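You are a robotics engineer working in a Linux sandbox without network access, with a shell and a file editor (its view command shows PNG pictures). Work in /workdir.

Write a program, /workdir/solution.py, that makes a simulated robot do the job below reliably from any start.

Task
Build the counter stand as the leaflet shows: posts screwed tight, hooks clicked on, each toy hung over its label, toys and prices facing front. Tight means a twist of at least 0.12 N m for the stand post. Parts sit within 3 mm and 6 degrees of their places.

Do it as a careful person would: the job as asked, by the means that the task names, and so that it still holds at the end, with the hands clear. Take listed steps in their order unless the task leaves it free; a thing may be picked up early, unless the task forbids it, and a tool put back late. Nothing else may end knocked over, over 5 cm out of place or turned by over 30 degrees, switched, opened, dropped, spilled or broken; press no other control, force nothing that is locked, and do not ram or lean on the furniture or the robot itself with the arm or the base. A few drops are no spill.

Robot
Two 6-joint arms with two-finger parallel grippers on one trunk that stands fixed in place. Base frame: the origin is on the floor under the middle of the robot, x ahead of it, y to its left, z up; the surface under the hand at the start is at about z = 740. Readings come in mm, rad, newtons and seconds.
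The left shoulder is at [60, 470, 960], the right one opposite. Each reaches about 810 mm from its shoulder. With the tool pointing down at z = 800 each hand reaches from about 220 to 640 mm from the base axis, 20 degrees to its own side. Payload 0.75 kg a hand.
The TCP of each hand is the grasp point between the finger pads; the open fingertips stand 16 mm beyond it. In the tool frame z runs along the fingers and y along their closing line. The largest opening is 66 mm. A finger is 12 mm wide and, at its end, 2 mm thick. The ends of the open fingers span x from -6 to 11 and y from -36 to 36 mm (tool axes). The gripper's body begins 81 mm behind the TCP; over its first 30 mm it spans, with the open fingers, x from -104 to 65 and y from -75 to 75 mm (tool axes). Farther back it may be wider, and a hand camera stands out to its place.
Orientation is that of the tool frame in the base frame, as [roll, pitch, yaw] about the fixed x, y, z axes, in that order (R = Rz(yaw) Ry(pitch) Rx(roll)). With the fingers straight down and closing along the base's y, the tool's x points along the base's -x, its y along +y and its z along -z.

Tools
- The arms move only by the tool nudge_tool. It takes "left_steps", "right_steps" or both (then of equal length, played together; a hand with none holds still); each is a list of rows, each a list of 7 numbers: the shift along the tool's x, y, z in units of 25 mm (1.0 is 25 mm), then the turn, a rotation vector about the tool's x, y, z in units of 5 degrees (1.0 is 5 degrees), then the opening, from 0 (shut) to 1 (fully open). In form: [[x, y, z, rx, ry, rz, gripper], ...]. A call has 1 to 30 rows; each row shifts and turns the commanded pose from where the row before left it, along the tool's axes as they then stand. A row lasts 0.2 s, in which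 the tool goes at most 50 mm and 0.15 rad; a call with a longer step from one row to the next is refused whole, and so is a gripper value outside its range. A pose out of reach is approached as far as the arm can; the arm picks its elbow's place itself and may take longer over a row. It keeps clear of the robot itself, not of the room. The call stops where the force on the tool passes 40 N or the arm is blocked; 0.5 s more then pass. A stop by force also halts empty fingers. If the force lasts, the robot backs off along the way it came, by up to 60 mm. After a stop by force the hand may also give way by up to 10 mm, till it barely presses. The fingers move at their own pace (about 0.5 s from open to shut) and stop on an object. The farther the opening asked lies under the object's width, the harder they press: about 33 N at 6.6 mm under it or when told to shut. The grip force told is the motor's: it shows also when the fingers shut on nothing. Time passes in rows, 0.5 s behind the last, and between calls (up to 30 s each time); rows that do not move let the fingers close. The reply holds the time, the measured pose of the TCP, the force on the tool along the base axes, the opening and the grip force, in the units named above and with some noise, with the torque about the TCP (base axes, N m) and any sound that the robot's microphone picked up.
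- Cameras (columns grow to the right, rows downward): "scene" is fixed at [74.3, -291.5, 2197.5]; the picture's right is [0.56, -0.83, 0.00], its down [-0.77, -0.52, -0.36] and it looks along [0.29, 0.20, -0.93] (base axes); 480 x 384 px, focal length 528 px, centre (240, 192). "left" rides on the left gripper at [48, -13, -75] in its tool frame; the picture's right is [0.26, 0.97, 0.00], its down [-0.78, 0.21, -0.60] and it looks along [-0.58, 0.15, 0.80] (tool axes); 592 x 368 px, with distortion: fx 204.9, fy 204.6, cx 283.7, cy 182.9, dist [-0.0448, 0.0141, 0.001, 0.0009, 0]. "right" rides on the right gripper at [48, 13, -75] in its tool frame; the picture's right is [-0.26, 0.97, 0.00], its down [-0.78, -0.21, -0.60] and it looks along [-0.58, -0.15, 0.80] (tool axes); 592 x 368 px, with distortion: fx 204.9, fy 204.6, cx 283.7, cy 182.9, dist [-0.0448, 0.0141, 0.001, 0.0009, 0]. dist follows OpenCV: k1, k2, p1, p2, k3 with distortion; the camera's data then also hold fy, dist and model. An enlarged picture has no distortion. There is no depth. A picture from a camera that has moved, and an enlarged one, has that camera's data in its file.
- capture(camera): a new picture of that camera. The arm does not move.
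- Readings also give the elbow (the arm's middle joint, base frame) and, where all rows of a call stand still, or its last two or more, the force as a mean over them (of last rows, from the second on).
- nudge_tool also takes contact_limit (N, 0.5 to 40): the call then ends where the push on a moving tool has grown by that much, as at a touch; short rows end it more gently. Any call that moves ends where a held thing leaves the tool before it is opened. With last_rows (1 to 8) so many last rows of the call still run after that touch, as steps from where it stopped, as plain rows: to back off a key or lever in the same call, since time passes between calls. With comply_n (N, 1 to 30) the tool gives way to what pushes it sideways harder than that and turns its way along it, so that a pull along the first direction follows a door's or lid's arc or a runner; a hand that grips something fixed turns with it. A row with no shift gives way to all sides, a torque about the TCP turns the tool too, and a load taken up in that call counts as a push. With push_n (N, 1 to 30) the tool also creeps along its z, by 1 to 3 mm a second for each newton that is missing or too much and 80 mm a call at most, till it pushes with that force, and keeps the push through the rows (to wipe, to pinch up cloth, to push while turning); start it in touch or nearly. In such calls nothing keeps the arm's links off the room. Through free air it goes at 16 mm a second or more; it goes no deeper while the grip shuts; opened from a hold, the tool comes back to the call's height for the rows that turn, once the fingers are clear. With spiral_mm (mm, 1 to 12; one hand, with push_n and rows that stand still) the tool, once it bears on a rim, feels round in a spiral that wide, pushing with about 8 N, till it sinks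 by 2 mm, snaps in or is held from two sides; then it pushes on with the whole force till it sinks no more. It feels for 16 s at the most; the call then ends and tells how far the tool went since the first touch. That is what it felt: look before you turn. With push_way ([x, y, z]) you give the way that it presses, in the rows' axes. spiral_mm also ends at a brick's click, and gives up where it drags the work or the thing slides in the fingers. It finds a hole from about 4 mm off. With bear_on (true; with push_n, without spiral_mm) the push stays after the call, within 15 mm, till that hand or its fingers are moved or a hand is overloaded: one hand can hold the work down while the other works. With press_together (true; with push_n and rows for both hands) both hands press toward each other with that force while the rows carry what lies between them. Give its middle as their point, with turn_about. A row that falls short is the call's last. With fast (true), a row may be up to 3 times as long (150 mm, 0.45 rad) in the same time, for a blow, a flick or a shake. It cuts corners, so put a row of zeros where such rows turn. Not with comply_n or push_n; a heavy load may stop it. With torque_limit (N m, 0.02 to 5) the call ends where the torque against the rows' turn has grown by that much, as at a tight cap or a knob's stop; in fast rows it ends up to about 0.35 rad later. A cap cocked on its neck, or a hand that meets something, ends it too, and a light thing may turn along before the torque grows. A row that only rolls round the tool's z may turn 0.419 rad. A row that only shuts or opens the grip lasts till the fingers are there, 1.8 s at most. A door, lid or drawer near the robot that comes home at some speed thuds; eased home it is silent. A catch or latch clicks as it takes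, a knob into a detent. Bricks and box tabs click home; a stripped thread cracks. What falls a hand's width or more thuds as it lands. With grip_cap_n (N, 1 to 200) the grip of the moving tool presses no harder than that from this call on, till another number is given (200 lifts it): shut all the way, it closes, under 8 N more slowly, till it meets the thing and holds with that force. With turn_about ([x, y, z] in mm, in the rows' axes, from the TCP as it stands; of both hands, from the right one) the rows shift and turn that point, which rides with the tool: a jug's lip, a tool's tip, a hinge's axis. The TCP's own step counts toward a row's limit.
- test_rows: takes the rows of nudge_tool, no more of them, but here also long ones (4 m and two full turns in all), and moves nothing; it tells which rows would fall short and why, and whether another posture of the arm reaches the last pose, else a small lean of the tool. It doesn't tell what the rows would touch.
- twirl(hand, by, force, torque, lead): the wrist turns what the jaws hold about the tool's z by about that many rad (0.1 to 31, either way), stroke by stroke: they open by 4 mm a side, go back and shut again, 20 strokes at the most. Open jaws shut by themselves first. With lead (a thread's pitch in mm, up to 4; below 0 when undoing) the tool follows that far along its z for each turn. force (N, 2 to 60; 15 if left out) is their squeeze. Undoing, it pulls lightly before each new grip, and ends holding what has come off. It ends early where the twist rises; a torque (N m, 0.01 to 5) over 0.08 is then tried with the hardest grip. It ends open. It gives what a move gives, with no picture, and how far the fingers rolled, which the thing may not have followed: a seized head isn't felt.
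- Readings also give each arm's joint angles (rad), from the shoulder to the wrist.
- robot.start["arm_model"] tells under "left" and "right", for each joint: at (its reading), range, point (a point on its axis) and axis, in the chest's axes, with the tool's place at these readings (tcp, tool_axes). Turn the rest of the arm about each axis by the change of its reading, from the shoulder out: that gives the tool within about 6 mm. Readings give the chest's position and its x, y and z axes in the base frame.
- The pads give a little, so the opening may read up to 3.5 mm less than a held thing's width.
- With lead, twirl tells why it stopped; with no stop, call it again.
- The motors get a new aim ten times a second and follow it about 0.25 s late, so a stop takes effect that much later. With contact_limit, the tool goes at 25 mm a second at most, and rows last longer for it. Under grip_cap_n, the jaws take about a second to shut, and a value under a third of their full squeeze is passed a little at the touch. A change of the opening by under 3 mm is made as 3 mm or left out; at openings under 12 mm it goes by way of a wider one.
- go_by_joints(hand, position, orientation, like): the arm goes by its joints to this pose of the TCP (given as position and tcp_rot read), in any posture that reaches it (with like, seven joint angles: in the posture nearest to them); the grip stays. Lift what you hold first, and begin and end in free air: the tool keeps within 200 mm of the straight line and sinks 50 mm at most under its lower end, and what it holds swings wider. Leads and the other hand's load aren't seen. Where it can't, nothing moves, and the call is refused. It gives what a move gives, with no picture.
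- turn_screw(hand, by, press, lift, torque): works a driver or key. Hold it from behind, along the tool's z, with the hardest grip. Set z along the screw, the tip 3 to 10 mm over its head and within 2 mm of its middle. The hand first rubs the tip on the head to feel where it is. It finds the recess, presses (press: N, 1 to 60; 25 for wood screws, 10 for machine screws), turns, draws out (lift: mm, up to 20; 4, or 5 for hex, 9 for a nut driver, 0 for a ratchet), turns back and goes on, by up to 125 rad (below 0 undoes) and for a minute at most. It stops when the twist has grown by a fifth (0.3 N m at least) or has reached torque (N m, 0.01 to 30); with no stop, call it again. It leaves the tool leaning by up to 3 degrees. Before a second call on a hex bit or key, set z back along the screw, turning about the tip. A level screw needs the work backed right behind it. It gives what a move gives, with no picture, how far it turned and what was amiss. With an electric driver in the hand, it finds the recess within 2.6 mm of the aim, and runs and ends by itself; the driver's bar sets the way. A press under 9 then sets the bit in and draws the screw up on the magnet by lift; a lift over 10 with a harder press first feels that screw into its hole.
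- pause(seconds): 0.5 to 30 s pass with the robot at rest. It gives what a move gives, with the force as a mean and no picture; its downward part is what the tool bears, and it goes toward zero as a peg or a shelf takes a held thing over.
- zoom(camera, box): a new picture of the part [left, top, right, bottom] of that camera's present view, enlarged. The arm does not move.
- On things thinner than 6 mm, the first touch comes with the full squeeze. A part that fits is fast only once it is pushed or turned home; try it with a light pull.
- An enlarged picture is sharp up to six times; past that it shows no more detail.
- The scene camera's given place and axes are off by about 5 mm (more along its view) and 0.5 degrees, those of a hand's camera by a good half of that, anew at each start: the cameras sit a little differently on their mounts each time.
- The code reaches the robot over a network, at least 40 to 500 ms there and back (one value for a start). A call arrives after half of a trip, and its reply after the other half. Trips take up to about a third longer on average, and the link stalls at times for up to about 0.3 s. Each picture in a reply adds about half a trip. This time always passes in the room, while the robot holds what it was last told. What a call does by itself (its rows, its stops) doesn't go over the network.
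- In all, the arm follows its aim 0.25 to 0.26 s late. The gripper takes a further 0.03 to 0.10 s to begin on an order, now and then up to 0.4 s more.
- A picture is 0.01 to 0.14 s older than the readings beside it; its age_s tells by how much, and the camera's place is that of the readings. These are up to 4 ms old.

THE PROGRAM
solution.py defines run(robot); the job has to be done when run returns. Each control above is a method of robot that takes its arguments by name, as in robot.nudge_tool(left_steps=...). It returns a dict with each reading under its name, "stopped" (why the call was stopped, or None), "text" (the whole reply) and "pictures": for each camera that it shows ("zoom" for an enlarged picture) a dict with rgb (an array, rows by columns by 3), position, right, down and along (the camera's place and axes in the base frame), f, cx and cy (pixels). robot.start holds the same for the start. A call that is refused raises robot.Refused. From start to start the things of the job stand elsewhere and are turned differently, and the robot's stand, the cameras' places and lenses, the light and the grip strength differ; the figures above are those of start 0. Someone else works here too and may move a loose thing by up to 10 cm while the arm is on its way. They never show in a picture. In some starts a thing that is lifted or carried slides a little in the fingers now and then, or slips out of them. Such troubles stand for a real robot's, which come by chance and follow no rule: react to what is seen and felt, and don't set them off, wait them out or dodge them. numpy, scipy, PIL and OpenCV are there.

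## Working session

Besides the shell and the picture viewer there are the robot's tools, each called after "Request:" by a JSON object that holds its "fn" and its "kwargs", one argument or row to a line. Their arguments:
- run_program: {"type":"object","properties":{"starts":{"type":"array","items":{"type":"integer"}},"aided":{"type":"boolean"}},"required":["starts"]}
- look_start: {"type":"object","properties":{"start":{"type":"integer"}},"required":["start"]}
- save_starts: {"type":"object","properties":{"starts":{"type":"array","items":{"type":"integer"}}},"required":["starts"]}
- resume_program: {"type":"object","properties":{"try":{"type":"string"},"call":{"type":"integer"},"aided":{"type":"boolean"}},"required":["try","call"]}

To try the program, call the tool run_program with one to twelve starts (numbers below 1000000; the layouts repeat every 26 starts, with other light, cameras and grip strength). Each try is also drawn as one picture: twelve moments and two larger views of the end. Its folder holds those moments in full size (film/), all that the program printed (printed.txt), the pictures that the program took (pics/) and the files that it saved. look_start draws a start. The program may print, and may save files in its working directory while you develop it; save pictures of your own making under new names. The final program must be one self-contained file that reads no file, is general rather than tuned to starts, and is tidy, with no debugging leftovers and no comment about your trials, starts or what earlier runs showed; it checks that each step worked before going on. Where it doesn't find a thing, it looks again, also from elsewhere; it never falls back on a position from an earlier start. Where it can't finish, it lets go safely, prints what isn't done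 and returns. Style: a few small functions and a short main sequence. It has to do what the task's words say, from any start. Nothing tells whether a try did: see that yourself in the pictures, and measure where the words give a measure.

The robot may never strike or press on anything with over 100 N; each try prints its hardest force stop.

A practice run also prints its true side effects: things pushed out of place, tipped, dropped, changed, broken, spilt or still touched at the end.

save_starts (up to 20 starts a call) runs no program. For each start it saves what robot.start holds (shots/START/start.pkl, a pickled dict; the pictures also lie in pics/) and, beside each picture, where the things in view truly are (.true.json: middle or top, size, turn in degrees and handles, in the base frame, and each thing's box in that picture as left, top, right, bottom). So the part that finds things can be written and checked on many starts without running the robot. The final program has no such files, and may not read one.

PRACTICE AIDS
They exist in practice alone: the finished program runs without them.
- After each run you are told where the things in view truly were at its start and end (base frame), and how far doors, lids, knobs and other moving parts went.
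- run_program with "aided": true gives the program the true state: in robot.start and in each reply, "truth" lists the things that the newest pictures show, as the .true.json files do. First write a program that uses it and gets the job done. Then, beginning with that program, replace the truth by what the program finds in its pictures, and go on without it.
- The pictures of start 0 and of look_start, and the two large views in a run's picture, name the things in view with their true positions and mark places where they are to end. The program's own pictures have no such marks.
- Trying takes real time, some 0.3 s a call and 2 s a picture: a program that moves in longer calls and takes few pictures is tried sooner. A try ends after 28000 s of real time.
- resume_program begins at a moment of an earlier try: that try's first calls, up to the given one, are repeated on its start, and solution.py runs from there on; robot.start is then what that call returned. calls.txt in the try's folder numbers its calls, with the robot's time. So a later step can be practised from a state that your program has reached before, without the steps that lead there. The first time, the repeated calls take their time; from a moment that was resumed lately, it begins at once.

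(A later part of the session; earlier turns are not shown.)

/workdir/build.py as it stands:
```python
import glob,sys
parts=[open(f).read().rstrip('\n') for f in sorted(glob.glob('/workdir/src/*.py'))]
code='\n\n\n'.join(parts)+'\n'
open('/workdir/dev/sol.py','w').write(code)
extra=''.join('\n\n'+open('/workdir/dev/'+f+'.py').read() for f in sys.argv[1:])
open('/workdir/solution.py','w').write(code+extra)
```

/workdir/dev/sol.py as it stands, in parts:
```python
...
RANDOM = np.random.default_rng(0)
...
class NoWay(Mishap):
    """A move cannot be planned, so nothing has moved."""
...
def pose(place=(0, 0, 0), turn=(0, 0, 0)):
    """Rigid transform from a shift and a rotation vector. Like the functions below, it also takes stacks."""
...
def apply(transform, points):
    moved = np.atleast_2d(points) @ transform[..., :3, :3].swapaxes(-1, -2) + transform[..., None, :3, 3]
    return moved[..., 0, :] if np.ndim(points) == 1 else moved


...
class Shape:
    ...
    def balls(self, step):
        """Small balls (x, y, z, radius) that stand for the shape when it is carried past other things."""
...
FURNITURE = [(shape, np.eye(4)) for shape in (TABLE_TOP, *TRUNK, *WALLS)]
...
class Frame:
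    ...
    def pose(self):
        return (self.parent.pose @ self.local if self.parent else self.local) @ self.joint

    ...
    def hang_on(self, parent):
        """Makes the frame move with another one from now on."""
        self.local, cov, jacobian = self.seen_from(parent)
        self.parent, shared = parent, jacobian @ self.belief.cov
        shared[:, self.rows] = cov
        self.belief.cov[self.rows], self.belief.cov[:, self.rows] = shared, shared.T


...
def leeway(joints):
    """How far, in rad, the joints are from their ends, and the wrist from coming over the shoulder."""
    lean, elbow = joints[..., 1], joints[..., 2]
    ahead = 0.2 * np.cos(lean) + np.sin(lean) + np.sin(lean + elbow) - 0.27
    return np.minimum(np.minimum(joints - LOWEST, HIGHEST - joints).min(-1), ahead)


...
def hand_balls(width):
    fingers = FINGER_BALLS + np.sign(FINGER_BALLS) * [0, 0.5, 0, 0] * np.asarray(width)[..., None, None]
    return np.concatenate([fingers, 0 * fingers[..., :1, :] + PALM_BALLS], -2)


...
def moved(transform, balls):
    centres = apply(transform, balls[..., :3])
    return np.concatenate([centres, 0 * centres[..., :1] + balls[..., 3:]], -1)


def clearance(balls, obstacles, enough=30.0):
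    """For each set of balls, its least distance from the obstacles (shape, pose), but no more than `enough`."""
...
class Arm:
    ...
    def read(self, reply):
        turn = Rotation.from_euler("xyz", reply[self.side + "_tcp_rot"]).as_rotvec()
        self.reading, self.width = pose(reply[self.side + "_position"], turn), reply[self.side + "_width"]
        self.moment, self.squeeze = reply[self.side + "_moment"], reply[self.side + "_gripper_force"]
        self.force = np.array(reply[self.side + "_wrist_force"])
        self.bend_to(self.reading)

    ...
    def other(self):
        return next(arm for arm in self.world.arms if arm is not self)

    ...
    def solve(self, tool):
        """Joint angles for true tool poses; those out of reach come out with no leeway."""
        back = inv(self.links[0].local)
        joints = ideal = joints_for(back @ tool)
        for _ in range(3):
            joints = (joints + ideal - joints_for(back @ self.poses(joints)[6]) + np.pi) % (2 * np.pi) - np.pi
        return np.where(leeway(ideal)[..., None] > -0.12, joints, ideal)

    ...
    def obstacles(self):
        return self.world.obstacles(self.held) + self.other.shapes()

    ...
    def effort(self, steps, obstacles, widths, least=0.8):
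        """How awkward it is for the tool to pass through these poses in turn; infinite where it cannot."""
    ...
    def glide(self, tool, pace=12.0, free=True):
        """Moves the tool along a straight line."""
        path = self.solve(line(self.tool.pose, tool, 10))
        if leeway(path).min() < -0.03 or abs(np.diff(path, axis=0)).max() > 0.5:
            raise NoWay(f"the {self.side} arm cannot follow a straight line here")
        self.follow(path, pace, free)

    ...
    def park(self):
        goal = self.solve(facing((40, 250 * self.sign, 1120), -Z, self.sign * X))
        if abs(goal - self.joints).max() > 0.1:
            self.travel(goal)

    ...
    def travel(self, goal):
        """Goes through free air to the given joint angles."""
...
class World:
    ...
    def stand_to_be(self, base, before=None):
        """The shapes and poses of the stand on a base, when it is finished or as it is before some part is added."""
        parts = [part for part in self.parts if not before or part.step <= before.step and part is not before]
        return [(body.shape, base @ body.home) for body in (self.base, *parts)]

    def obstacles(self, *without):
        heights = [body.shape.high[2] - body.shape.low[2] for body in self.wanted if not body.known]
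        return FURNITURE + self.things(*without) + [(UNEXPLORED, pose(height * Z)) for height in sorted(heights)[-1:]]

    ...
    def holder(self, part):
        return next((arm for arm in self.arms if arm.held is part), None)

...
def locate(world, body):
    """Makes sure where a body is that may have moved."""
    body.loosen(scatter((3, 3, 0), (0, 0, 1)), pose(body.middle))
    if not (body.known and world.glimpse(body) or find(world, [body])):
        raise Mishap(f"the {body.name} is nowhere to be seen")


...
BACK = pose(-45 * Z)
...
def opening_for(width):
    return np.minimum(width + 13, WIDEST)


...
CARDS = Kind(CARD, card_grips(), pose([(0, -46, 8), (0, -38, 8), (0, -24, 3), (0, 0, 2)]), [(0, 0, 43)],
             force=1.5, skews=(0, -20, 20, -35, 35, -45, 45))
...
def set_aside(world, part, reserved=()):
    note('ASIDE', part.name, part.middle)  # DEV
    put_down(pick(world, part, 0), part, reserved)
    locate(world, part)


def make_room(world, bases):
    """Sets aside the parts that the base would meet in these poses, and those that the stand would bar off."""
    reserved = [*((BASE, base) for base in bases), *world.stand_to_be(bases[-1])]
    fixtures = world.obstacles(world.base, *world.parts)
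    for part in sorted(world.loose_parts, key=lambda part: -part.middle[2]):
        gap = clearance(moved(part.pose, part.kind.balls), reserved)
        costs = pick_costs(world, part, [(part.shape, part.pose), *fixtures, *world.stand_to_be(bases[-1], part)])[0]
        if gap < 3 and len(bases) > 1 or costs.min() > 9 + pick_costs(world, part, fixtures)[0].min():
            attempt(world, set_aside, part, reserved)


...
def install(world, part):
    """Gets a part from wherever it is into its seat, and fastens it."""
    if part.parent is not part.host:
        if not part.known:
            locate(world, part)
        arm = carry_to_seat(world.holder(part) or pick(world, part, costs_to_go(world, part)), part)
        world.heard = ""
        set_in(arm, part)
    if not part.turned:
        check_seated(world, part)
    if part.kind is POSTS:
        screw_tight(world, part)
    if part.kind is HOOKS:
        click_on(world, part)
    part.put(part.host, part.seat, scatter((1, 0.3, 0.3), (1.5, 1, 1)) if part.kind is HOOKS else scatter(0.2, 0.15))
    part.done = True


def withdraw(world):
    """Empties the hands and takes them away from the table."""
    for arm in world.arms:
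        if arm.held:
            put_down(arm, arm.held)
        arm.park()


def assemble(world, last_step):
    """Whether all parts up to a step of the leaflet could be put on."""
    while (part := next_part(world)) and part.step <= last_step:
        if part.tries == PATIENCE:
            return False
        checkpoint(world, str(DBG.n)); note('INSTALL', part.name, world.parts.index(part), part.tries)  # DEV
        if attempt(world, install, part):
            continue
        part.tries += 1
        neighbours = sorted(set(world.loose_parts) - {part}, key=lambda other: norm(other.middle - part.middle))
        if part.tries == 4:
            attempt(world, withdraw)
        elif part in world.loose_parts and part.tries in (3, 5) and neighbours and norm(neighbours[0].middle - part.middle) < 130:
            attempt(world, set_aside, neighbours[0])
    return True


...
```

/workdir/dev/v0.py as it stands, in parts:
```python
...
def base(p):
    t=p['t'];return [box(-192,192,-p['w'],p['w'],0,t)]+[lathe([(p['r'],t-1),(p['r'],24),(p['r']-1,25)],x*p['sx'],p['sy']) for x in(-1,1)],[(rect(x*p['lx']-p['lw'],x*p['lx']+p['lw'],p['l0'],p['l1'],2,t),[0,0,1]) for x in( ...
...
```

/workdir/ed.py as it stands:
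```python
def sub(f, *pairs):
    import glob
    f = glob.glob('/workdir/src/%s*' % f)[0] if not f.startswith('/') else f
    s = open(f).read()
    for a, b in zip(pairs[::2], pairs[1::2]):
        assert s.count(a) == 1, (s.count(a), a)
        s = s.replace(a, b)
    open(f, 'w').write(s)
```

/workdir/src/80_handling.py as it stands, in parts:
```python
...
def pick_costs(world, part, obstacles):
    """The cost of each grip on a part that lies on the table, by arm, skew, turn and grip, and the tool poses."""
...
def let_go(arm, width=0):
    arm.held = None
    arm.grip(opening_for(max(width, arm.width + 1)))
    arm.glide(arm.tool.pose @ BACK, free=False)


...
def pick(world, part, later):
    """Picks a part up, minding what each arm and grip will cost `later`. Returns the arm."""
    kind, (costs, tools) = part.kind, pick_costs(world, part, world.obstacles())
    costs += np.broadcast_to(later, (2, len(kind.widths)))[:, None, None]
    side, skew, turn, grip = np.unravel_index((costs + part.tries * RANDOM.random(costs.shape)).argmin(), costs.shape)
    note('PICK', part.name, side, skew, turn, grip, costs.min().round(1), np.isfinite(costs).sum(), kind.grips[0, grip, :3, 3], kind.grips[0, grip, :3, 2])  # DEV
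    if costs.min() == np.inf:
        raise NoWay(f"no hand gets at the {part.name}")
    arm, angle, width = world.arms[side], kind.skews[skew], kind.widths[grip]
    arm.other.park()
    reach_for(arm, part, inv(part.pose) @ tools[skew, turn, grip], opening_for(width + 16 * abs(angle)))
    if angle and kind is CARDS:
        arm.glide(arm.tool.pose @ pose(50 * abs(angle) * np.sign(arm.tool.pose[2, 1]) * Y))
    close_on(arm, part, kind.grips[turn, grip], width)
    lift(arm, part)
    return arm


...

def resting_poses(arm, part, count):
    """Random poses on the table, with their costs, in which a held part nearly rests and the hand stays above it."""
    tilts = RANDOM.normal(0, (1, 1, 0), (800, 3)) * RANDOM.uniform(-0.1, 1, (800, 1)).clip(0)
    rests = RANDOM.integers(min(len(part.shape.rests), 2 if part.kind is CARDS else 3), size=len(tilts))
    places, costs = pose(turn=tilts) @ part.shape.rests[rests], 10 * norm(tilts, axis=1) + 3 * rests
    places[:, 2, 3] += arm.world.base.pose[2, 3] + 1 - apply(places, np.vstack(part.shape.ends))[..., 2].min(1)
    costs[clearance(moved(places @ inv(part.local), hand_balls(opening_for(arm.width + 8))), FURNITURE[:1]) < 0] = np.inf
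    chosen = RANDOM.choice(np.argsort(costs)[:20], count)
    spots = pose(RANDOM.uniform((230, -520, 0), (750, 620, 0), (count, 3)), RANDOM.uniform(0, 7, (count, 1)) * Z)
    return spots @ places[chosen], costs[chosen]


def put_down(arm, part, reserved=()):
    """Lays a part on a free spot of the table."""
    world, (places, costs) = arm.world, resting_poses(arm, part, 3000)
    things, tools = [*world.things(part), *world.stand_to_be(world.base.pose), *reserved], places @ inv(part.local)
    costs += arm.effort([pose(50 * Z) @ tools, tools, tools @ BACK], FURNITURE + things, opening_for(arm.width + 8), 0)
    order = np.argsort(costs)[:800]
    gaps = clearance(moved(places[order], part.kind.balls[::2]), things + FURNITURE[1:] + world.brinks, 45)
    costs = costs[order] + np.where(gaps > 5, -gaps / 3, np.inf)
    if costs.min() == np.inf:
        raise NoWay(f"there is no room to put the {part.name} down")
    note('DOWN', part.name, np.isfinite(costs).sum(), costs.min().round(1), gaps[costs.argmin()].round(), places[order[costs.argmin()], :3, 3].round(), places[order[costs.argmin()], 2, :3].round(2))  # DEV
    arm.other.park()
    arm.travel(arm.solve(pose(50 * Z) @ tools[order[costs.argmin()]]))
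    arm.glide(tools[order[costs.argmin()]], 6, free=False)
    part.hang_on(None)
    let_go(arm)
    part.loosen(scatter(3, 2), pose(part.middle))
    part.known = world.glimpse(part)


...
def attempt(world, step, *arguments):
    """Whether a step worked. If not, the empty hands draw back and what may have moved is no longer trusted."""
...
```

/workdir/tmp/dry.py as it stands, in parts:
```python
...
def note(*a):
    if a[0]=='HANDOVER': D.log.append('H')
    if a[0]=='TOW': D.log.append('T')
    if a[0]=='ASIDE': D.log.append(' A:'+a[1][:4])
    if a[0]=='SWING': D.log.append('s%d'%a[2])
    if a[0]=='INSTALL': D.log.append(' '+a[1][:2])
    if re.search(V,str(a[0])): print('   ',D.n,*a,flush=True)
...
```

```bash
cd /workdir && python - <<'E'
from ed import sub
s=open('src/80_handling.py').read()
a=s.index('def resting_poses'); b=s.index('    part.hang_on(None)\n    let_go(arm)\n    part.loosen')
new='''def resting_poses(arm, part, count=30000):
    """Random poses on the table, with their costs, in which a held part nearly rests and the hand stays above it."""
    tilts = RANDOM.normal(0, (1, 1, 0), (800, 3)) * RANDOM.uniform(-0.1, 1, (800, 1)).clip(0)
    rests = RANDOM.integers(min(len(part.shape.rests), 2 if part.kind is CARDS else 3), size=len(tilts))
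    places, hand = pose(turn=tilts) @ part.shape.rests[rests], hand_balls(opening_for(arm.width + 8))
    places[:, 2, 3] += arm.world.base.pose[2, 3] + 1 - apply(places, np.vstack(part.shape.ends))[..., 2].min(1)
    clear = clearance(moved(places @ inv(part.local), hand), FURNITURE[:1]) > 0
    costs = np.where(clear, 10 * norm(tilts, axis=1) + 3 * rests, np.inf)
    chosen, yaws = RANDOM.choice(np.argsort(costs)[:30], count), RANDOM.uniform(0, 2 * np.pi, (count, 1))
    places = pose(RANDOM.uniform((230, -520, 0), (780, 660, 0), (count, 3)), yaws * Z) @ places[chosen]
    in_reach = leeway(arm.solve(places @ inv(part.local))) > 0.15
    return places[in_reach], costs[chosen][in_reach]


def put_down(arm, part, reserved=()):
    """Lays a part on a free spot of the table."""
    world, balls, (places, costs) = arm.world, part.kind.balls, resting_poses(arm, part)
    things = [*world.things(part), *world.stand_to_be(world.base.pose), *reserved]
    for every, count in ((len(balls) // 8, 1500), (2, 500)):
        gaps = clearance(moved(places, balls[::every]), things + FURNITURE[1:] + world.brinks, 45)
        kept = np.argsort(np.where(gaps > 5, costs - gaps / 3, np.inf))[:count]
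        places, costs, gaps = places[kept], costs[kept], gaps[kept]
    tools, opening = places @ inv(part.local), opening_for(arm.width + 8)
    costs += np.where(gaps > 5, -gaps / 3, np.inf)
    costs += arm.effort([pose(50 * Z) @ tools, tools, tools @ BACK], FURNITURE + things, opening, 0)
    if costs.min() == np.inf:
        raise NoWay(f"there is no room to put the {part.name} down")
    note('DOWN', part.name, np.isfinite(costs).sum(), costs.min().round(1), gaps[costs.argmin()].round(), places[costs.argmin(), :3, 3].round(), places[costs.argmin(), 2, :3].round(2))  # DEV
    arm.other.park()
    arm.travel(arm.solve(pose(50 * Z) @ tools[costs.argmin()]))
    arm.glide(tools[costs.argmin()], 6, free=False)
'''
open('src/80_handling.py','w').write(s[:a]+new+s[b:])
sub('80','''    kind, (costs, tools) = part.kind, pick_costs(world, part, world.obstacles())
''','''    if not part.known:
        locate(world, part)
    kind, (costs, tools) = part.kind, pick_costs(world, part, world.obstacles())
''')
sub('90','''        if not part.known:
            locate(world, part)
''','')
sub('87','''    put_down(pick(world, part, 0), part, reserved)
    locate(world, part)
''','''    put_down(world.holder(part) or pick(world, part, 0), part, reserved)
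    locate(world, part)


def withdraw(world):
    """Empties the hands and takes them away from the table."""
    for arm in world.arms:
        if arm.held:
            put_down(arm, arm.held)
        arm.park()


def clear_away(world, part, reserved=()):
    if not any(attempt(world, set_aside, part, reserved) for _ in range(2)):
        attempt(world, withdraw)
''','''            attempt(world, set_aside, part, reserved)
''','''            clear_away(world, part, reserved)
''')
sub('90','''def withdraw(world):
    """Empties the hands and takes them away from the table."""
    for arm in world.arms:
        if arm.held:
            put_down(arm, arm.held)
        arm.park()


''','','attempt(world, set_aside, neighbours[0])','clear_away(world, neighbours[0])')
E
python build.py dbg x e1; V='MISHAP|DOWN' ./dry 17 19 12 0
```

```text
    9 DOWN header 68 -13.2 44 [636. 578. 741.] [0. 0. 1.]
  M there is no room to put the bar down
    25 DOWN bar 1 -0.4 6 [559. 587. 741.] [0. 0. 1.]
    39 DOWN price holder 319 -9.8 33 [359. -43. 741.] [0. 0. 1.]
    54 DOWN toy card 35 -7.1 44 [ 398. -172.  784.] [0.24 0.82 0.52]
      2   M no hand gets at the hook
    99 DOWN toy card 6 4.7 10 [354. 617. 782.] [ 0.59  0.72 -0.36]
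    114 DOWN hook 233 -10.6 45 [ 630. -431.  753.] [1.   0.05 0.  ]
17 [539. 126.] 90 -> [471. 113.] -80 1178 calls 114s  A:head A:bar A:bar A:pric A:toy  A:hook A:hookTT A:toy  A:hookTTTTTTTTTTT pos36s19 pos20s9 ba hoH hoH ho ho to toHH to toH prH pr prH pr he NOT DONE []
    23 DOWN header 185 -12.8 41 [586. 612. 741.] [0. 0. 1.]
    38 DOWN bar 75 -5.4 19 [ 426. -396.  741.] [0. 0. 1.]
    54 DOWN toy card 185 -8.8 45 [738. 366. 772.] [0.46 0.89 0.06]
19 [528.   8.] 87 -> [488.  27.] -81 1182 calls 115s T A:head A:bar A:toy TTTTTTTTTTTT pos36s15 poHs25s10 baH hoH ho ho hoH toHH toHH toH toH prH pr pr pr he NOT DONE []
    9 DOWN toy card 144 -10.1 45 [655. 569. 774.] [-0.36  0.92  0.16]
      2   M no hand gets at the base
    51 DOWN bar 234 -12.4 40 [557. 528. 741.] [0. 0. 1.]
    66 DOWN toy card 143 -9.7 45 [364. 621. 770.] [ 0.12  0.89 -0.44]
12 [541.  59.] -18 -> [526.  87.] -74 1046 calls 74s  A:toy TTTT A:bar A:toy TTTT pos36s16 pos13s4 ba hoH hoH ho ho to toHH to toH pr prH pr pr he NOT DONE []
    9 DOWN bar 99 -13.5 45 [667. 635. 744.] [0.02 0.   1.  ]
    24 DOWN hook 497 -10.9 45 [ 408. -518.  753.] [1.   0.05 0.  ]
0 [602. 137.] -90 -> [476.  21.] -103 976 calls 54s  A:bar A:hookTTTT pos31s13 pos36s16 baH hoH ho ho hoH toHH to toH to prH pr pr pr he NOT DONE []
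```

Request:
{"fn": "run_program", "kwargs": {
  "starts": [38,43,45,48,52,81,57,58,60,62,39,41]
}}

```text
start 38: the program ran to its end; ended at 2402 s after 1475 calls; force stops 1, the hardest at 41 N; side effects: ps base is still touched; picture: runs/040_start38/film.png
truly, at the start (base frame, mm): stand base middle [541.0, 55.0, 752.0], turned -19.0 degrees; hook bar middle [288.0, 44.0, 765.0], turned 95.0 degrees; yellow toy card middle [536.0, 269.0, 751.0], turned -9.0 degrees; blue toy card middle [431.0, 329.0, 751.0], turned 119.0 degrees; green toy card middle [242.0, 515.0, 754.0], turned -169.0 degrees; pink toy card middle [329.0, 441.0, 751.0], turned -85.0 degrees; price ticket holder middle [446.0, -157.0, 753.0], turned -70.0 degrees; price ticket holder middle [367.0, -119.0, 753.0], turned -35.0 degrees; price ticket holder middle [328.0, -224.0, 753.0], turned 105.0 degrees; price ticket holder middle [243.0, -215.0, 753.0], turned 82.0 degrees; header sign middle [218.0, 100.0, 770.0], turned -90.0 degrees; stand post middle [480.0, 447.0, 864.0], turned -82.0 degrees; stand post middle [491.0, 371.0, 864.0], turned -82.0 degrees; display hook middle [473.0, -230.0, 782.0], turned -88.0 degrees; display hook middle [475.0, -276.0, 782.0], turned -88.0 degrees; display hook middle [477.0, -322.0, 782.0], turned -88.0 degrees
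truly, at the end (base frame, mm): stand base middle [183.0, 192.0, 842.0], turned -23.0 degrees; hook bar middle [544.0, 512.0, 765.0], turned 129.0 degrees; yellow toy card middle [597.0, 599.0, 751.0], turned -20.0 degrees; blue toy card middle [431.0, 329.0, 751.0], turned 119.0 degrees; green toy card middle [242.0, 515.0, 754.0], turned -169.0 degrees; pink toy card middle [329.0, 441.0, 751.0], turned -85.0 degrees; price ticket holder middle [446.0, -157.0, 753.0], turned -70.0 degrees; price ticket holder middle [367.0, -119.0, 753.0], turned -35.0 degrees; price ticket holder middle [328.0, -224.0, 753.0], turned 105.0 degrees; price ticket holder middle [243.0, -215.0, 753.0], turned 82.0 degrees; header sign middle [197.0, 100.0, 749.0], turned -90.0 degrees; stand post middle [287.0, 644.0, 850.0], turned -179.0 degrees; stand post middle [606.0, 129.0, 850.0], turned 174.0 degrees; display hook middle [473.0, -230.0, 782.0], turned -88.0 degrees; display hook middle [475.0, -276.0, 782.0], turned -88.0 degrees; display hook middle [477.0, -322.0, 782.0], turned -88.0 degrees
Mishap: no hand gets at the base
Mishap: no hand gets at the base
Mishap: stopped in row 7 (left hand): the force on the tool passed its limit at 41 N (the readings are from after the stop); the commanded pose is now the measured one
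Mishap: the base is not where it was
Mishap: the base is not where it was
Mishap: the base is not where it was
Mishap: the base is not where it was
Mishap: the base is not where it was
Mishap: the base is not where it was
Mishap: the base is not where it was
Mishap: the base is not where it was
Mishap: the base is not where it was
Mishap: the base is not where it was
Mishap: the base is not where it was
Mishap: the base is not where it was
Mishap: the base is not where it was
Mishap: the base is not where it was
Not done: post, post, bar, hook, hook, hook, hook, toy card, toy card, toy card, toy card, price holder, price holder, price holder, price holder, header

start 43: the program ran to its end; ended at 3425 s after 1901 calls; force stops 1, the hardest at 40 N; side effects: ps post2 on the floor; ps base is still touched; picture: runs/040_start43/film.png
truly, at the start (base frame, mm): stand base middle [533.0, 124.0, 752.0], turned 89.0 degrees; hook bar middle [424.0, 114.0, 765.0], turned -91.0 degrees; yellow toy card middle [432.0, 638.0, 751.0], turned 143.0 degrees; blue toy card middle [329.0, 337.0, 756.0], turned 39.0 degrees; green toy card middle [753.0, 276.0, 751.0], turned -95.0 degrees; pink toy card middle [496.0, 500.0, 751.0], turned -13.0 degrees; price ticket holder middle [408.0, -401.0, 753.0], turned -116.0 degrees; price ticket holder middle [384.0, -74.0, 753.0], turned 88.0 degrees; price ticket holder middle [354.0, 40.0, 753.0], turned -77.0 degrees; price ticket holder middle [552.0, -383.0, 753.0], turned -88.0 degrees; header sign middle [308.0, 64.0, 770.0], turned -88.0 degrees; stand post middle [585.0, 463.0, 864.0], turned -90.0 degrees; stand post middle [585.0, 387.0, 864.0], turned -90.0 degrees; display hook middle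 [593.0, -85.0, 750.0], turned -168.0 degrees; display hook middle [597.0, -214.0, 782.0], turned -75.0 degrees; display hook middle [609.0, -259.0, 782.0], turned -75.0 degrees
truly, at the end (base frame, mm): stand base middle [322.0, 84.0, 806.0], turned -15.0 degrees; hook bar middle [328.0, 542.0, 765.0], turned -94.0 degrees; yellow toy card middle [432.0, 638.0, 751.0], turned 143.0 degrees; blue toy card middle [717.0, 618.0, 751.0], turned 176.0 degrees; green toy card middle [506.0, 599.0, 752.0], turned -61.0 degrees; pink toy card middle [496.0, 500.0, 751.0], turned -13.0 degrees; price ticket holder middle [408.0, -401.0, 753.0], turned -116.0 degrees; price ticket holder middle [384.0, -74.0, 753.0], turned 88.0 degrees; price ticket holder middle [338.0, -46.0, 753.0], turned -95.0 degrees; price ticket holder middle [552.0, -383.0, 753.0], turned -88.0 degrees; header sign middle [628.0, 571.0, 770.0], turned 123.0 degrees; stand post middle [647.0, 71.0, 751.0], turned -94.0 degrees; stand post middle [299.0, 0.0, 11.0], turned 31.0 degrees; display hook middle [385.0, -272.0, 750.0], turned 143.0 degrees; display hook middle [597.0, -214.0, 782.0], turned -75.0 degrees; display hook middle [609.0, -259.0, 782.0], turned -75.0 degrees
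Mishap: there is no room to put the bar down
Mishap: there is no room to put the bar down
Mishap: no hand gets at the hook
Mishap: no hand gets at the hook
Mishap: there is no room to put the bar down
Mishap: no hand gets at the hook
Mishap: no hand gets at the hook
Mishap: no hand gets at the hook
Mishap: no hand gets at the hook
Mishap: stopped in row 8 (left hand): the force on the tool passed its limit at 40 N (the readings are from after the stop); the commanded pose is now the measured one
Mishap: the base is not where it was
Mishap: the base is nowhere to be seen
Mishap: no hand gets at the base
Mishap: the base is not where it was
Mishap: the base is not where it was
Mishap: the base is not where it was
Mishap: the post does not sit in its seat
Mishap: the left hand is held up
Mishap: the post does not sit in its seat
Mishap: no hand gets at the post
Mishap: no hand gets at the post
ENOUGH ['post', 'post', 'bar', 'hook', 'hook', 'hook', 'hook', 'toy card', 'toy card', 'toy card', 'toy card', 'price holder', 'price holder', 'price holder', 'price holder', 'header']

start 45: the program ran to its end; ended at 4025 s after 1866 calls; force stops 0; side effects: none; picture: runs/040_start45/film.png
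truly, at the start (base frame, mm): stand base middle [531.0, 7.0, 752.0], turned 87.0 degrees; hook bar middle [394.0, -28.0, 765.0], turned 89.0 degrees; yellow toy card middle [465.0, 281.0, 751.0], turned -106.0 degrees; blue toy card middle [481.0, 499.0, 751.0], turned -47.0 degrees; green toy card middle [259.0, 384.0, 754.0], turned -76.0 degrees; pink toy card middle [278.0, 470.0, 754.0], turned -160.0 degrees; price ticket holder middle [320.0, -31.0, 753.0], turned -109.0 degrees; price ticket holder middle [385.0, -298.0, 753.0], turned -46.0 degrees; price ticket holder middle [316.0, -424.0, 753.0], turned -3.0 degrees; price ticket holder middle [314.0, -182.0, 753.0], turned 132.0 degrees; header sign middle [260.0, 41.0, 770.0], turned -88.0 degrees; stand post middle [609.0, 359.0, 864.0], turned -107.0 degrees; stand post middle [587.0, 286.0, 864.0], turned -107.0 degrees; display hook middle [573.0, -234.0, 766.0], turned 103.0 degrees; display hook middle [525.0, -305.0, 782.0], turned -96.0 degrees; display hook middle [520.0, -351.0, 782.0], turned -96.0 degrees
truly, at the end (base frame, mm): stand base middle [547.0, 167.0, 752.0], turned 10.0 degrees; hook bar middle [540.0, 206.0, 917.0], turned 10.0 degrees; yellow toy card middle [423.0, 131.0, 853.0], turned 10.0 degrees; blue toy card middle [507.0, 149.0, 853.0], turned 10.0 degrees; green toy card middle [252.0, 364.0, 754.0], turned -67.0 degrees; pink toy card middle [534.0, 484.0, 751.0], turned 65.0 degrees; price ticket holder middle [320.0, -31.0, 753.0], turned -109.0 degrees; price ticket holder middle [385.0, -298.0, 753.0], turned -46.0 degrees; price ticket holder middle [309.0, -383.0, 753.0], turned -56.0 degrees; price ticket holder middle [314.0, -182.0, 753.0], turned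 132.0 degrees; header sign middle [509.0, 607.0, 770.0], turned 0.0 degrees; stand post middle [709.0, 238.0, 862.0], turned -132.0 degrees; stand post middle [370.0, 179.0, 862.0], turned 111.0 degrees; display hook middle [674.0, 181.0, 918.0], turned 11.0 degrees; display hook middle [423.0, 136.0, 918.0], turned 10.0 degrees; display hook middle [506.0, 151.0, 918.0], turned 10.0 degrees
Mishap: no hand gets at the base
Mishap: no hand gets at the base
Mishap: the hook does not show in the fingers
Mishap: the hook is not where it was
Mishap: the toy card is not where it was
Mishap: the left arm cannot follow a straight line here
Mishap: no hand gets at the toy card
Mishap: no hand gets at the toy card
Mishap: no hand gets at the toy card
Mishap: no hand gets at the toy card
Mishap: no hand gets at the toy card
Mishap: no hand gets at the toy card
Mishap: no hand gets at the toy card
Mishap: no hand gets at the toy card
Mishap: no hand gets at the toy card
Mishap: no hand gets at the toy card
Mishap: no hand gets at the toy card
Mishap: no hand gets at the toy card
Mishap: no hand gets at the toy card
Not done: toy card, toy card, price holder, price holder, price holder, price holder, header

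start 48: the program ran to its end; ended at 3897 s after 1901 calls; force stops 2, the hardest at 46 N; side effects: ps post holder tipped; picture: runs/040_start48/film.png
truly, at the start (base frame, mm): stand base middle [676.0, 176.0, 752.0], turned 175.0 degrees; hook bar middle [436.0, 47.0, 765.0], turned -86.0 degrees; yellow toy card middle [446.0, 579.0, 751.0], turned -69.0 degrees; blue toy card middle [393.0, 43.0, 752.0], turned 56.0 degrees; green toy card middle [486.0, 432.0, 770.0], turned -95.0 degrees; pink toy card middle [535.0, 439.0, 751.0], turned 175.0 degrees; price ticket holder middle [582.0, -442.0, 753.0], turned -176.0 degrees; price ticket holder middle [367.0, -66.0, 753.0], turned 74.0 degrees; price ticket holder middle [413.0, -236.0, 753.0], turned 118.0 degrees; price ticket holder middle [570.0, -125.0, 753.0], turned 128.0 degrees; header sign middle [298.0, 166.0, 770.0], turned -93.0 degrees; stand post middle [623.0, 428.0, 864.0], turned -75.0 degrees; stand post middle [642.0, 354.0, 864.0], turned -75.0 degrees; display hook middle [567.0, -196.0, 782.0], turned -110.0 degrees; display hook middle [551.0, -239.0, 782.0], turned -110.0 degrees; display hook middle [535.0, -282.0, 782.0], turned -110.0 degrees
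truly, at the end (base frame, mm): stand base middle [454.0, -2.0, 752.0], turned -104.0 degrees; hook bar middle [493.0, -12.0, 917.0], turned -104.0 degrees; yellow toy card middle [446.0, 579.0, 751.0], turned -69.0 degrees; blue toy card middle [727.0, 615.0, 751.0], turned 132.0 degrees; green toy card middle [489.0, 444.0, 770.0], turned -97.0 degrees; pink toy card middle [534.0, 426.0, 751.0], turned 154.0 degrees; price ticket holder middle [582.0, -442.0, 753.0], turned -176.0 degrees; price ticket holder middle [460.0, -454.0, 753.0], turned -118.0 degrees; price ticket holder middle [401.0, -324.0, 753.0], turned 76.0 degrees; price ticket holder middle [580.0, -154.0, 753.0], turned 167.0 degrees; header sign middle [290.0, 169.0, 770.0], turned -95.0 degrees; stand post middle [536.0, 155.0, 862.0], turned 85.0 degrees; stand post middle [454.0, -180.0, 862.0], turned -1.0 degrees; display hook middle [476.0, 124.0, 918.0], turned -104.0 degrees; display hook middle [456.0, 41.0, 918.0], turned -104.0 degrees; display hook middle [436.0, -41.0, 918.0], turned -104.0 degrees
Mishap: the toy card is not where it was
Mishap: the left hand is held up
Mishap: the left hand is held up
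Mishap: no hand gets at the base
Mishap: no hand gets at the base
Mishap: stopped in row 3 (left hand): the held thing left the tool; the commanded pose is now the measured one
Mishap: the post is not where it was
Mishap: stopped in row 12 (left hand): the force on the tool passed its limit at 44 N (the readings are from after the stop); the commanded pose is now the measured one
Mishap: no clear way for the right arm
Mishap: the post is not where it was
Mishap: stopped in row 6 (right hand): the force on the tool passed its limit at 46 N (the readings are from after the stop); the commanded pose is now the measured one
Mishap: the bar is not where it was
Mishap: the hook does not click on
ENOUGH ['hook', 'toy card', 'toy card', 'toy card', 'toy card', 'price holder', 'price holder', 'price holder', 'price holder', 'header']

start 52: the program ran to its end; ended at 3788 s after 1901 calls; force stops 0; side effects: ps price2 is still touched; picture: runs/040_start52/film.png
truly, at the start (base frame, mm): stand base middle [593.0, 144.0, 752.0], turned -90.0 degrees; hook bar middle [435.0, 34.0, 765.0], turned -102.0 degrees; yellow toy card middle [371.0, 299.0, 755.0], turned 34.0 degrees; blue toy card middle [445.0, 556.0, 751.0], turned -176.0 degrees; green toy card middle [764.0, 490.0, 751.0], turned 148.0 degrees; pink toy card middle [390.0, 428.0, 757.0], turned 88.0 degrees; price ticket holder middle [372.0, -354.0, 753.0], turned 169.0 degrees; price ticket holder middle [331.0, -237.0, 753.0], turned -173.0 degrees; price ticket holder middle [416.0, -282.0, 753.0], turned 46.0 degrees; price ticket holder middle [381.0, -197.0, 753.0], turned 174.0 degrees; header sign middle [292.0, 53.0, 770.0], turned -91.0 degrees; stand post middle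 [585.0, 463.0, 864.0], turned -90.0 degrees; stand post middle [585.0, 387.0, 864.0], turned -90.0 degrees; display hook middle [547.0, -106.0, 750.0], turned -152.0 degrees; display hook middle [573.0, -206.0, 782.0], turned -88.0 degrees; display hook middle [575.0, -252.0, 782.0], turned -88.0 degrees
truly, at the end (base frame, mm): stand base middle [478.0, 51.0, 752.0], turned -100.0 degrees; hook bar middle [517.0, 44.0, 917.0], turned -100.0 degrees; yellow toy card middle [489.0, 179.0, 853.0], turned -101.0 degrees; blue toy card middle [476.0, 94.0, 853.0], turned -101.0 degrees; green toy card middle [458.0, 11.0, 853.0], turned -100.0 degrees; pink toy card middle [444.0, -73.0, 853.0], turned -100.0 degrees; price ticket holder middle [372.0, -354.0, 753.0], turned 169.0 degrees; price ticket holder middle [435.0, 101.0, 958.0], turned -101.0 degrees; price ticket holder middle [416.0, -282.0, 753.0], turned 46.0 degrees; price ticket holder middle [450.0, 185.0, 940.0], turned -101.0 degrees; header sign middle [292.0, 53.0, 770.0], turned -91.0 degrees; stand post middle [488.0, -126.0, 862.0], turned -178.0 degrees; stand post middle [550.0, 213.0, 862.0], turned -97.0 degrees; display hook middle [462.0, 10.0, 918.0], turned -100.0 degrees; display hook middle [492.0, 178.0, 918.0], turned -100.0 degrees; display hook middle [477.0, 94.0, 918.0], turned -100.0 degrees
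Mishap: the left arm cannot follow a straight line here
Mishap: the hook does not sit in its seat
Mishap: the toy card is not where it was
Mishap: the toy card is not where it was
ENOUGH ['price holder', 'price holder', 'price holder', 'header']

start 81: the program ran to its end; ended at 1273 s after 558 calls; force stops 0; side effects: ps sign on the floor; picture: runs/040_start81/film.png
truly, at the start (base frame, mm): stand base middle [465.0, 136.0, 752.0], turned -91.0 degrees; hook bar middle [359.0, 88.0, 765.0], turned -90.0 degrees; yellow toy card middle [256.0, 591.0, 751.0], turned 138.0 degrees; blue toy card middle [417.0, 537.0, 751.0], turned 5.0 degrees; green toy card middle [716.0, 150.0, 751.0], turned 2.0 degrees; pink toy card middle [681.0, 248.0, 752.0], turned 34.0 degrees; price ticket holder middle [335.0, -316.0, 753.0], turned -76.0 degrees; price ticket holder middle [458.0, -401.0, 753.0], turned -1.0 degrees; price ticket holder middle [277.0, -339.0, 753.0], turned 132.0 degrees; price ticket holder middle [492.0, -108.0, 753.0], turned -97.0 degrees; header sign middle [302.0, -56.0, 770.0], turned 93.0 degrees; stand post middle [570.0, 479.0, 864.0], turned -101.0 degrees; stand post middle [555.0, 404.0, 864.0], turned -101.0 degrees; display hook middle [502.0, -177.0, 782.0], turned -90.0 degrees; display hook middle [503.0, -223.0, 782.0], turned -90.0 degrees; display hook middle [503.0, -269.0, 782.0], turned -90.0 degrees
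truly, at the end (base frame, mm): stand base middle [464.0, 137.0, 752.0], turned -90.0 degrees; hook bar middle [310.0, 93.0, 752.0], turned -87.0 degrees; yellow toy card middle [256.0, 591.0, 751.0], turned 138.0 degrees; blue toy card middle [417.0, 537.0, 751.0], turned 5.0 degrees; green toy card middle [716.0, 150.0, 751.0], turned 2.0 degrees; pink toy card middle [681.0, 248.0, 752.0], turned 34.0 degrees; price ticket holder middle [335.0, -316.0, 753.0], turned -76.0 degrees; price ticket holder middle [458.0, -401.0, 753.0], turned -1.0 degrees; price ticket holder middle [277.0, -339.0, 753.0], turned 132.0 degrees; price ticket holder middle [492.0, -108.0, 753.0], turned -97.0 degrees; stand post middle [505.0, -35.0, 862.0], turned -91.0 degrees; stand post middle [507.0, 309.0, 862.0], turned -112.0 degrees; display hook middle [502.0, -177.0, 782.0], turned -90.0 degrees; display hook middle [503.0, -223.0, 782.0], turned -90.0 degrees; display hook middle [503.0, -269.0, 782.0], turned -90.0 degrees; display hook middle [515.0, -378.0, 750.0], turned -16.0 degrees
Mishap: stopped in row 8 (left hand): the held thing left the tool; the commanded pose is now the measured one
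Mishap: no hand gets at the bar
Mishap: no hand gets at the bar
Mishap: no hand gets at the bar
Mishap: no hand gets at the bar
Mishap: no hand gets at the bar
Mishap: no hand gets at the bar
Not done: bar, hook, hook, hook, hook, toy card, toy card, toy card, toy card, price holder, price holder, price holder, price holder, header

start 57: the program ran to its end; ended at 3059 s after 1588 calls; force stops 0; side effects: none; picture: runs/040_start57/film.png
truly, at the start (base frame, mm): stand base middle [525.0, 50.0, 752.0], turned -90.0 degrees; hook bar middle [410.0, 50.0, 765.0], turned -90.0 degrees; yellow toy card middle [592.0, 489.0, 751.0], turned -10.0 degrees; blue toy card middle [269.0, 470.0, 751.0], turned 88.0 degrees; green toy card middle [666.0, 324.0, 751.0], turned 69.0 degrees; pink toy card middle [458.0, 490.0, 755.0], turned -112.0 degrees; price ticket holder middle [285.0, -294.0, 753.0], turned -50.0 degrees; price ticket holder middle [463.0, -347.0, 753.0], turned -50.0 degrees; price ticket holder middle [454.0, -262.0, 753.0], turned 33.0 degrees; price ticket holder middle [274.0, -98.0, 753.0], turned -94.0 degrees; header sign middle [322.0, 50.0, 770.0], turned -90.0 degrees; stand post middle [585.0, 413.0, 864.0], turned -90.0 degrees; stand post middle [585.0, 337.0, 864.0], turned -90.0 degrees; display hook middle [587.0, -162.0, 750.0], turned 164.0 degrees; display hook middle [556.0, -262.0, 782.0], turned -90.0 degrees; display hook middle [556.0, -308.0, 782.0], turned -90.0 degrees
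truly, at the end (base frame, mm): stand base middle [507.0, 55.0, 752.0], turned -84.0 degrees; hook bar middle [547.0, 59.0, 917.0], turned -84.0 degrees; yellow toy card middle [484.0, 181.0, 853.0], turned -85.0 degrees; blue toy card middle [493.0, 97.0, 853.0], turned -84.0 degrees; green toy card middle [499.0, 11.0, 853.0], turned -83.0 degrees; pink toy card middle [506.0, -73.0, 853.0], turned -84.0 degrees; price ticket holder middle [443.0, 176.0, 940.0], turned -84.0 degrees; price ticket holder middle [461.0, 7.0, 940.0], turned -84.0 degrees; price ticket holder middle [470.0, -77.0, 940.0], turned -84.0 degrees; price ticket holder middle [451.0, 92.0, 940.0], turned -84.0 degrees; header sign middle [549.0, 59.0, 977.0], turned -84.0 degrees; stand post middle [567.0, -112.0, 862.0], turned 82.0 degrees; stand post middle [531.0, 230.0, 862.0], turned -102.0 degrees; display hook middle [503.0, 12.0, 918.0], turned -84.0 degrees; display hook middle [485.0, 181.0, 918.0], turned -84.0 degrees; display hook middle [494.0, 96.0, 918.0], turned -84.0 degrees
Mishap: the toy card does not show in the fingers
Mishap: the price holder does not sit in its seat
The stand is built.

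start 58: the program ran to its end; ended at 3126 s after 1666 calls; force stops 0; side effects: none; picture: runs/040_start58/film.png
truly, at the start (base frame, mm): stand base middle [525.0, 50.0, 752.0], turned -90.0 degrees; hook bar middle [413.0, 42.0, 765.0], turned -91.0 degrees; yellow toy card middle [478.0, 576.0, 751.0], turned -65.0 degrees; blue toy card middle [713.0, 204.0, 751.0], turned -3.0 degrees; green toy card middle [303.0, 307.0, 754.0], turned -58.0 degrees; pink toy card middle [503.0, 432.0, 751.0], turned -144.0 degrees; price ticket holder middle [458.0, -408.0, 753.0], turned 38.0 degrees; price ticket holder middle [329.0, -414.0, 753.0], turned 89.0 degrees; price ticket holder middle [333.0, -194.0, 753.0], turned 16.0 degrees; price ticket holder middle [335.0, -113.0, 753.0], turned -117.0 degrees; header sign middle [278.0, 42.0, 770.0], turned 92.0 degrees; stand post middle [621.0, 397.0, 864.0], turned -93.0 degrees; stand post middle [618.0, 321.0, 864.0], turned -93.0 degrees; display hook middle [655.0, -156.0, 762.0], turned -125.0 degrees; display hook middle [609.0, -233.0, 782.0], turned -118.0 degrees; display hook middle [588.0, -274.0, 782.0], turned -118.0 degrees
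truly, at the end (base frame, mm): stand base middle [502.0, 55.0, 752.0], turned -84.0 degrees; hook bar middle [542.0, 59.0, 917.0], turned -84.0 degrees; yellow toy card middle [479.0, 181.0, 853.0], turned -84.0 degrees; blue toy card middle [486.0, 96.0, 852.0], turned -84.0 degrees; green toy card middle [493.0, 11.0, 853.0], turned -84.0 degrees; pink toy card middle [502.0, -73.0, 853.0], turned -84.0 degrees; price ticket holder middle [464.0, -77.0, 940.0], turned -84.0 degrees; price ticket holder middle [447.0, 92.0, 940.0], turned -84.0 degrees; price ticket holder middle [456.0, 8.0, 940.0], turned -84.0 degrees; price ticket holder middle [438.0, 176.0, 940.0], turned -84.0 degrees; header sign middle [544.0, 59.0, 977.0], turned 96.0 degrees; stand post middle [562.0, -111.0, 862.0], turned 132.0 degrees; stand post middle [526.0, 231.0, 862.0], turned 177.0 degrees; display hook middle [498.0, 12.0, 918.0], turned -84.0 degrees; display hook middle [480.0, 181.0, 918.0], turned -84.0 degrees; display hook middle [489.0, 97.0, 918.0], turned -84.0 degrees
Mishap: the toy card jams
Mishap: the toy card does not show in the fingers
Mishap: the toy card jams
Mishap: the toy card does not sit in its seat
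Mishap: the toy card is not where it was
The stand is built.

start 60: the program ran to its end; ended at 2790 s after 1375 calls; force stops 0; side effects: none; picture: runs/040_start60/film.png
truly, at the start (base frame, mm): stand base middle [546.0, 38.0, 752.0], turned -96.0 degrees; hook bar middle [421.0, 69.0, 765.0], turned -93.0 degrees; yellow toy card middle [407.0, 473.0, 800.0], turned 45.0 degrees; blue toy card middle [754.0, 346.0, 751.0], turned -171.0 degrees; green toy card middle [627.0, 489.0, 751.0], turned 169.0 degrees; pink toy card middle [275.0, 181.0, 751.0], turned -175.0 degrees; price ticket holder middle [352.0, -197.0, 753.0], turned 176.0 degrees; price ticket holder middle [436.0, -184.0, 753.0], turned -95.0 degrees; price ticket holder middle [423.0, -321.0, 753.0], turned 43.0 degrees; price ticket holder middle [368.0, -441.0, 753.0], turned -164.0 degrees; header sign middle [351.0, 64.0, 770.0], turned -87.0 degrees; stand post middle [608.0, 358.0, 864.0], turned -87.0 degrees; stand post middle [613.0, 282.0, 864.0], turned -87.0 degrees; display hook middle [576.0, -204.0, 782.0], turned -90.0 degrees; display hook middle [576.0, -250.0, 782.0], turned -90.0 degrees; display hook middle [576.0, -296.0, 782.0], turned -90.0 degrees
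truly, at the end (base frame, mm): stand base middle [503.0, 48.0, 752.0], turned -82.0 degrees; hook bar middle [543.0, 54.0, 917.0], turned -82.0 degrees; yellow toy card middle [474.0, 173.0, 853.0], turned -82.0 degrees; blue toy card middle [487.0, 89.0, 853.0], turned -82.0 degrees; green toy card middle [498.0, 4.0, 853.0], turned -81.0 degrees; pink toy card middle [511.0, -80.0, 853.0], turned -81.0 degrees; price ticket holder middle [435.0, 167.0, 940.0], turned -82.0 degrees; price ticket holder middle [447.0, 82.0, 940.0], turned -82.0 degrees; price ticket holder middle [458.0, -1.0, 940.0], turned -82.0 degrees; price ticket holder middle [470.0, -86.0, 940.0], turned -81.0 degrees; header sign middle [545.0, 54.0, 977.0], turned -82.0 degrees; stand post middle [569.0, -116.0, 862.0], turned 80.0 degrees; stand post middle [520.0, 224.0, 862.0], turned -78.0 degrees; display hook middle [477.0, 173.0, 918.0], turned -82.0 degrees; display hook middle [489.0, 89.0, 918.0], turned -82.0 degrees; display hook middle [501.0, 5.0, 918.0], turned -82.0 degrees
The stand is built.

start 62: the program ran to its end; ended at 2742 s after 1499 calls; force stops 0; side effects: none; picture: runs/040_start62/film.png
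truly, at the start (base frame, mm): stand base middle [516.0, 35.0, 752.0], turned -87.0 degrees; hook bar middle [410.0, 50.0, 765.0], turned -90.0 degrees; yellow toy card middle [556.0, 314.0, 751.0], turned -174.0 degrees; blue toy card middle [327.0, 393.0, 757.0], turned 48.0 degrees; green toy card middle [309.0, 219.0, 751.0], turned -74.0 degrees; pink toy card middle [510.0, 476.0, 751.0], turned -171.0 degrees; price ticket holder middle [404.0, -424.0, 753.0], turned -71.0 degrees; price ticket holder middle [485.0, -242.0, 753.0], turned -83.0 degrees; price ticket holder middle [664.0, -141.0, 753.0], turned -124.0 degrees; price ticket holder middle [387.0, -202.0, 753.0], turned -3.0 degrees; header sign middle [308.0, -14.0, 770.0], turned -84.0 degrees; stand post middle [653.0, 439.0, 864.0], turned -79.0 degrees; stand post middle [668.0, 364.0, 864.0], turned -79.0 degrees; display hook middle [556.0, -216.0, 782.0], turned -90.0 degrees; display hook middle [556.0, -262.0, 782.0], turned -90.0 degrees; display hook middle [556.0, -308.0, 782.0], turned -90.0 degrees
truly, at the end (base frame, mm): stand base middle [500.0, 40.0, 752.0], turned -82.0 degrees; hook bar middle [539.0, 46.0, 917.0], turned -82.0 degrees; yellow toy card middle [472.0, 165.0, 853.0], turned -82.0 degrees; blue toy card middle [484.0, 81.0, 853.0], turned -81.0 degrees; green toy card middle [495.0, -4.0, 853.0], turned -80.0 degrees; pink toy card middle [508.0, -87.0, 853.0], turned -82.0 degrees; price ticket holder middle [443.0, 75.0, 940.0], turned -82.0 degrees; price ticket holder middle [456.0, -11.0, 940.0], turned -81.0 degrees; price ticket holder middle [467.0, -93.0, 940.0], turned -82.0 degrees; price ticket holder middle [431.0, 159.0, 940.0], turned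 -82.0 degrees; header sign middle [542.0, 46.0, 977.0], turned -82.0 degrees; stand post middle [566.0, -124.0, 862.0], turned 125.0 degrees; stand post middle [517.0, 216.0, 862.0], turned -175.0 degrees; display hook middle [473.0, 165.0, 918.0], turned -82.0 degrees; display hook middle [485.0, 81.0, 918.0], turned -82.0 degrees; display hook middle [498.0, -4.0, 918.0], turned -81.0 degrees
Mishap: the post jams
The stand is built.

start 39: the program ran to its end; ended at 1996 s after 892 calls; force stops 0; side effects: none; picture: runs/040_start39/film.png
truly, at the start (base frame, mm): stand base middle [544.0, -32.0, 752.0], turned -89.0 degrees; hook bar middle [410.0, 29.0, 765.0], turned 90.0 degrees; yellow toy card middle [576.0, 170.0, 761.0], turned -17.0 degrees; blue toy card middle [303.0, 379.0, 771.0], turned 110.0 degrees; green toy card middle [539.0, 480.0, 751.0], turned 67.0 degrees; pink toy card middle [472.0, 313.0, 751.0], turned 143.0 degrees; price ticket holder middle [447.0, -452.0, 753.0], turned 179.0 degrees; price ticket holder middle [288.0, -499.0, 753.0], turned 15.0 degrees; price ticket holder middle [348.0, -229.0, 753.0], turned -39.0 degrees; price ticket holder middle [276.0, -346.0, 753.0], turned -15.0 degrees; header sign middle [334.0, -1.0, 770.0], turned -94.0 degrees; stand post middle [599.0, 359.0, 864.0], turned -51.0 degrees; stand post middle [647.0, 300.0, 864.0], turned -51.0 degrees; display hook middle [506.0, -266.0, 782.0], turned -90.0 degrees; display hook middle [506.0, -312.0, 782.0], turned -90.0 degrees; display hook middle [506.0, -358.0, 782.0], turned -90.0 degrees
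truly, at the end (base frame, mm): stand base middle [545.0, -31.0, 752.0], turned -88.0 degrees; hook bar middle [412.0, 26.0, 765.0], turned 90.0 degrees; yellow toy card middle [580.0, 185.0, 751.0], turned 6.0 degrees; blue toy card middle [303.0, 379.0, 771.0], turned 110.0 degrees; green toy card middle [539.0, 480.0, 751.0], turned 67.0 degrees; pink toy card middle [472.0, 313.0, 751.0], turned 143.0 degrees; price ticket holder middle [447.0, -452.0, 753.0], turned 179.0 degrees; price ticket holder middle [288.0, -499.0, 753.0], turned 15.0 degrees; price ticket holder middle [348.0, -229.0, 753.0], turned -39.0 degrees; price ticket holder middle [276.0, -346.0, 753.0], turned -15.0 degrees; header sign middle [334.0, -1.0, 770.0], turned -94.0 degrees; stand post middle [591.0, -202.0, 862.0], turned -148.0 degrees; stand post middle [651.0, 34.0, 756.0], turned -171.0 degrees; display hook middle [506.0, -266.0, 782.0], turned -90.0 degrees; display hook middle [506.0, -312.0, 782.0], turned -90.0 degrees; display hook middle [506.0, -358.0, 782.0], turned -90.0 degrees
Mishap: the post jams
Mishap: the post does not sit in its seat
Mishap: the fingers lose the post
Mishap: the post does not sit in its seat
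Mishap: no hand gets at the post
Mishap: no hand gets at the post
Mishap: no hand gets at the post
Not done: post, bar, hook, hook, hook, hook, toy card, toy card, toy card, toy card, price holder, price holder, price holder, price holder, header

start 41: the program ran to its end; ended at 2493 s after 1346 calls; force stops 0; side effects: none; picture: runs/040_start41/film.png
truly, at the start (base frame, mm): stand base middle [541.0, 140.0, 752.0], turned -95.0 degrees; hook bar middle [381.0, 148.0, 765.0], turned -78.0 degrees; yellow toy card middle [339.0, 579.0, 751.0], turned -37.0 degrees; blue toy card middle [603.0, 583.0, 751.0], turned -123.0 degrees; green toy card middle [314.0, 466.0, 754.0], turned -95.0 degrees; pink toy card middle [480.0, 540.0, 751.0], turned -178.0 degrees; price ticket holder middle [354.0, -357.0, 753.0], turned 138.0 degrees; price ticket holder middle [360.0, -188.0, 753.0], turned -101.0 degrees; price ticket holder middle [361.0, -87.0, 753.0], turned 8.0 degrees; price ticket holder middle [428.0, -131.0, 753.0], turned 65.0 degrees; header sign middle [297.0, 67.0, 770.0], turned -88.0 degrees; stand post middle [585.0, 463.0, 864.0], turned -90.0 degrees; stand post middle [585.0, 387.0, 864.0], turned -90.0 degrees; display hook middle [562.0, -128.0, 770.0], turned -122.0 degrees; display hook middle [566.0, -189.0, 782.0], turned -96.0 degrees; display hook middle [561.0, -235.0, 782.0], turned -96.0 degrees
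truly, at the end (base frame, mm): stand base middle [523.0, 143.0, 752.0], turned -89.0 degrees; hook bar middle [563.0, 144.0, 917.0], turned -89.0 degrees; yellow toy card middle [510.0, 270.0, 853.0], turned -88.0 degrees; blue toy card middle [510.0, 186.0, 853.0], turned -89.0 degrees; green toy card middle [510.0, 100.0, 853.0], turned -89.0 degrees; pink toy card middle [513.0, 15.0, 853.0], turned -89.0 degrees; price ticket holder middle [470.0, 269.0, 940.0], turned -89.0 degrees; price ticket holder middle [472.0, 100.0, 940.0], turned -89.0 degrees; price ticket holder middle [475.0, 14.0, 940.0], turned -89.0 degrees; price ticket holder middle [471.0, 184.0, 940.0], turned -89.0 degrees; header sign middle [566.0, 144.0, 977.0], turned -89.0 degrees; stand post middle [569.0, -28.0, 862.0], turned 157.0 degrees; stand post middle [562.0, 316.0, 862.0], turned -87.0 degrees; display hook middle [517.0, 15.0, 918.0], turned -89.0 degrees; display hook middle [512.0, 270.0, 918.0], turned -89.0 degrees; display hook middle [514.0, 185.0, 918.0], turned -89.0 degrees
Mishap: the post does not show in the fingers
Mishap: the toy card does not sit in its seat
Mishap: the toy card is not where it was
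The stand is built.
```

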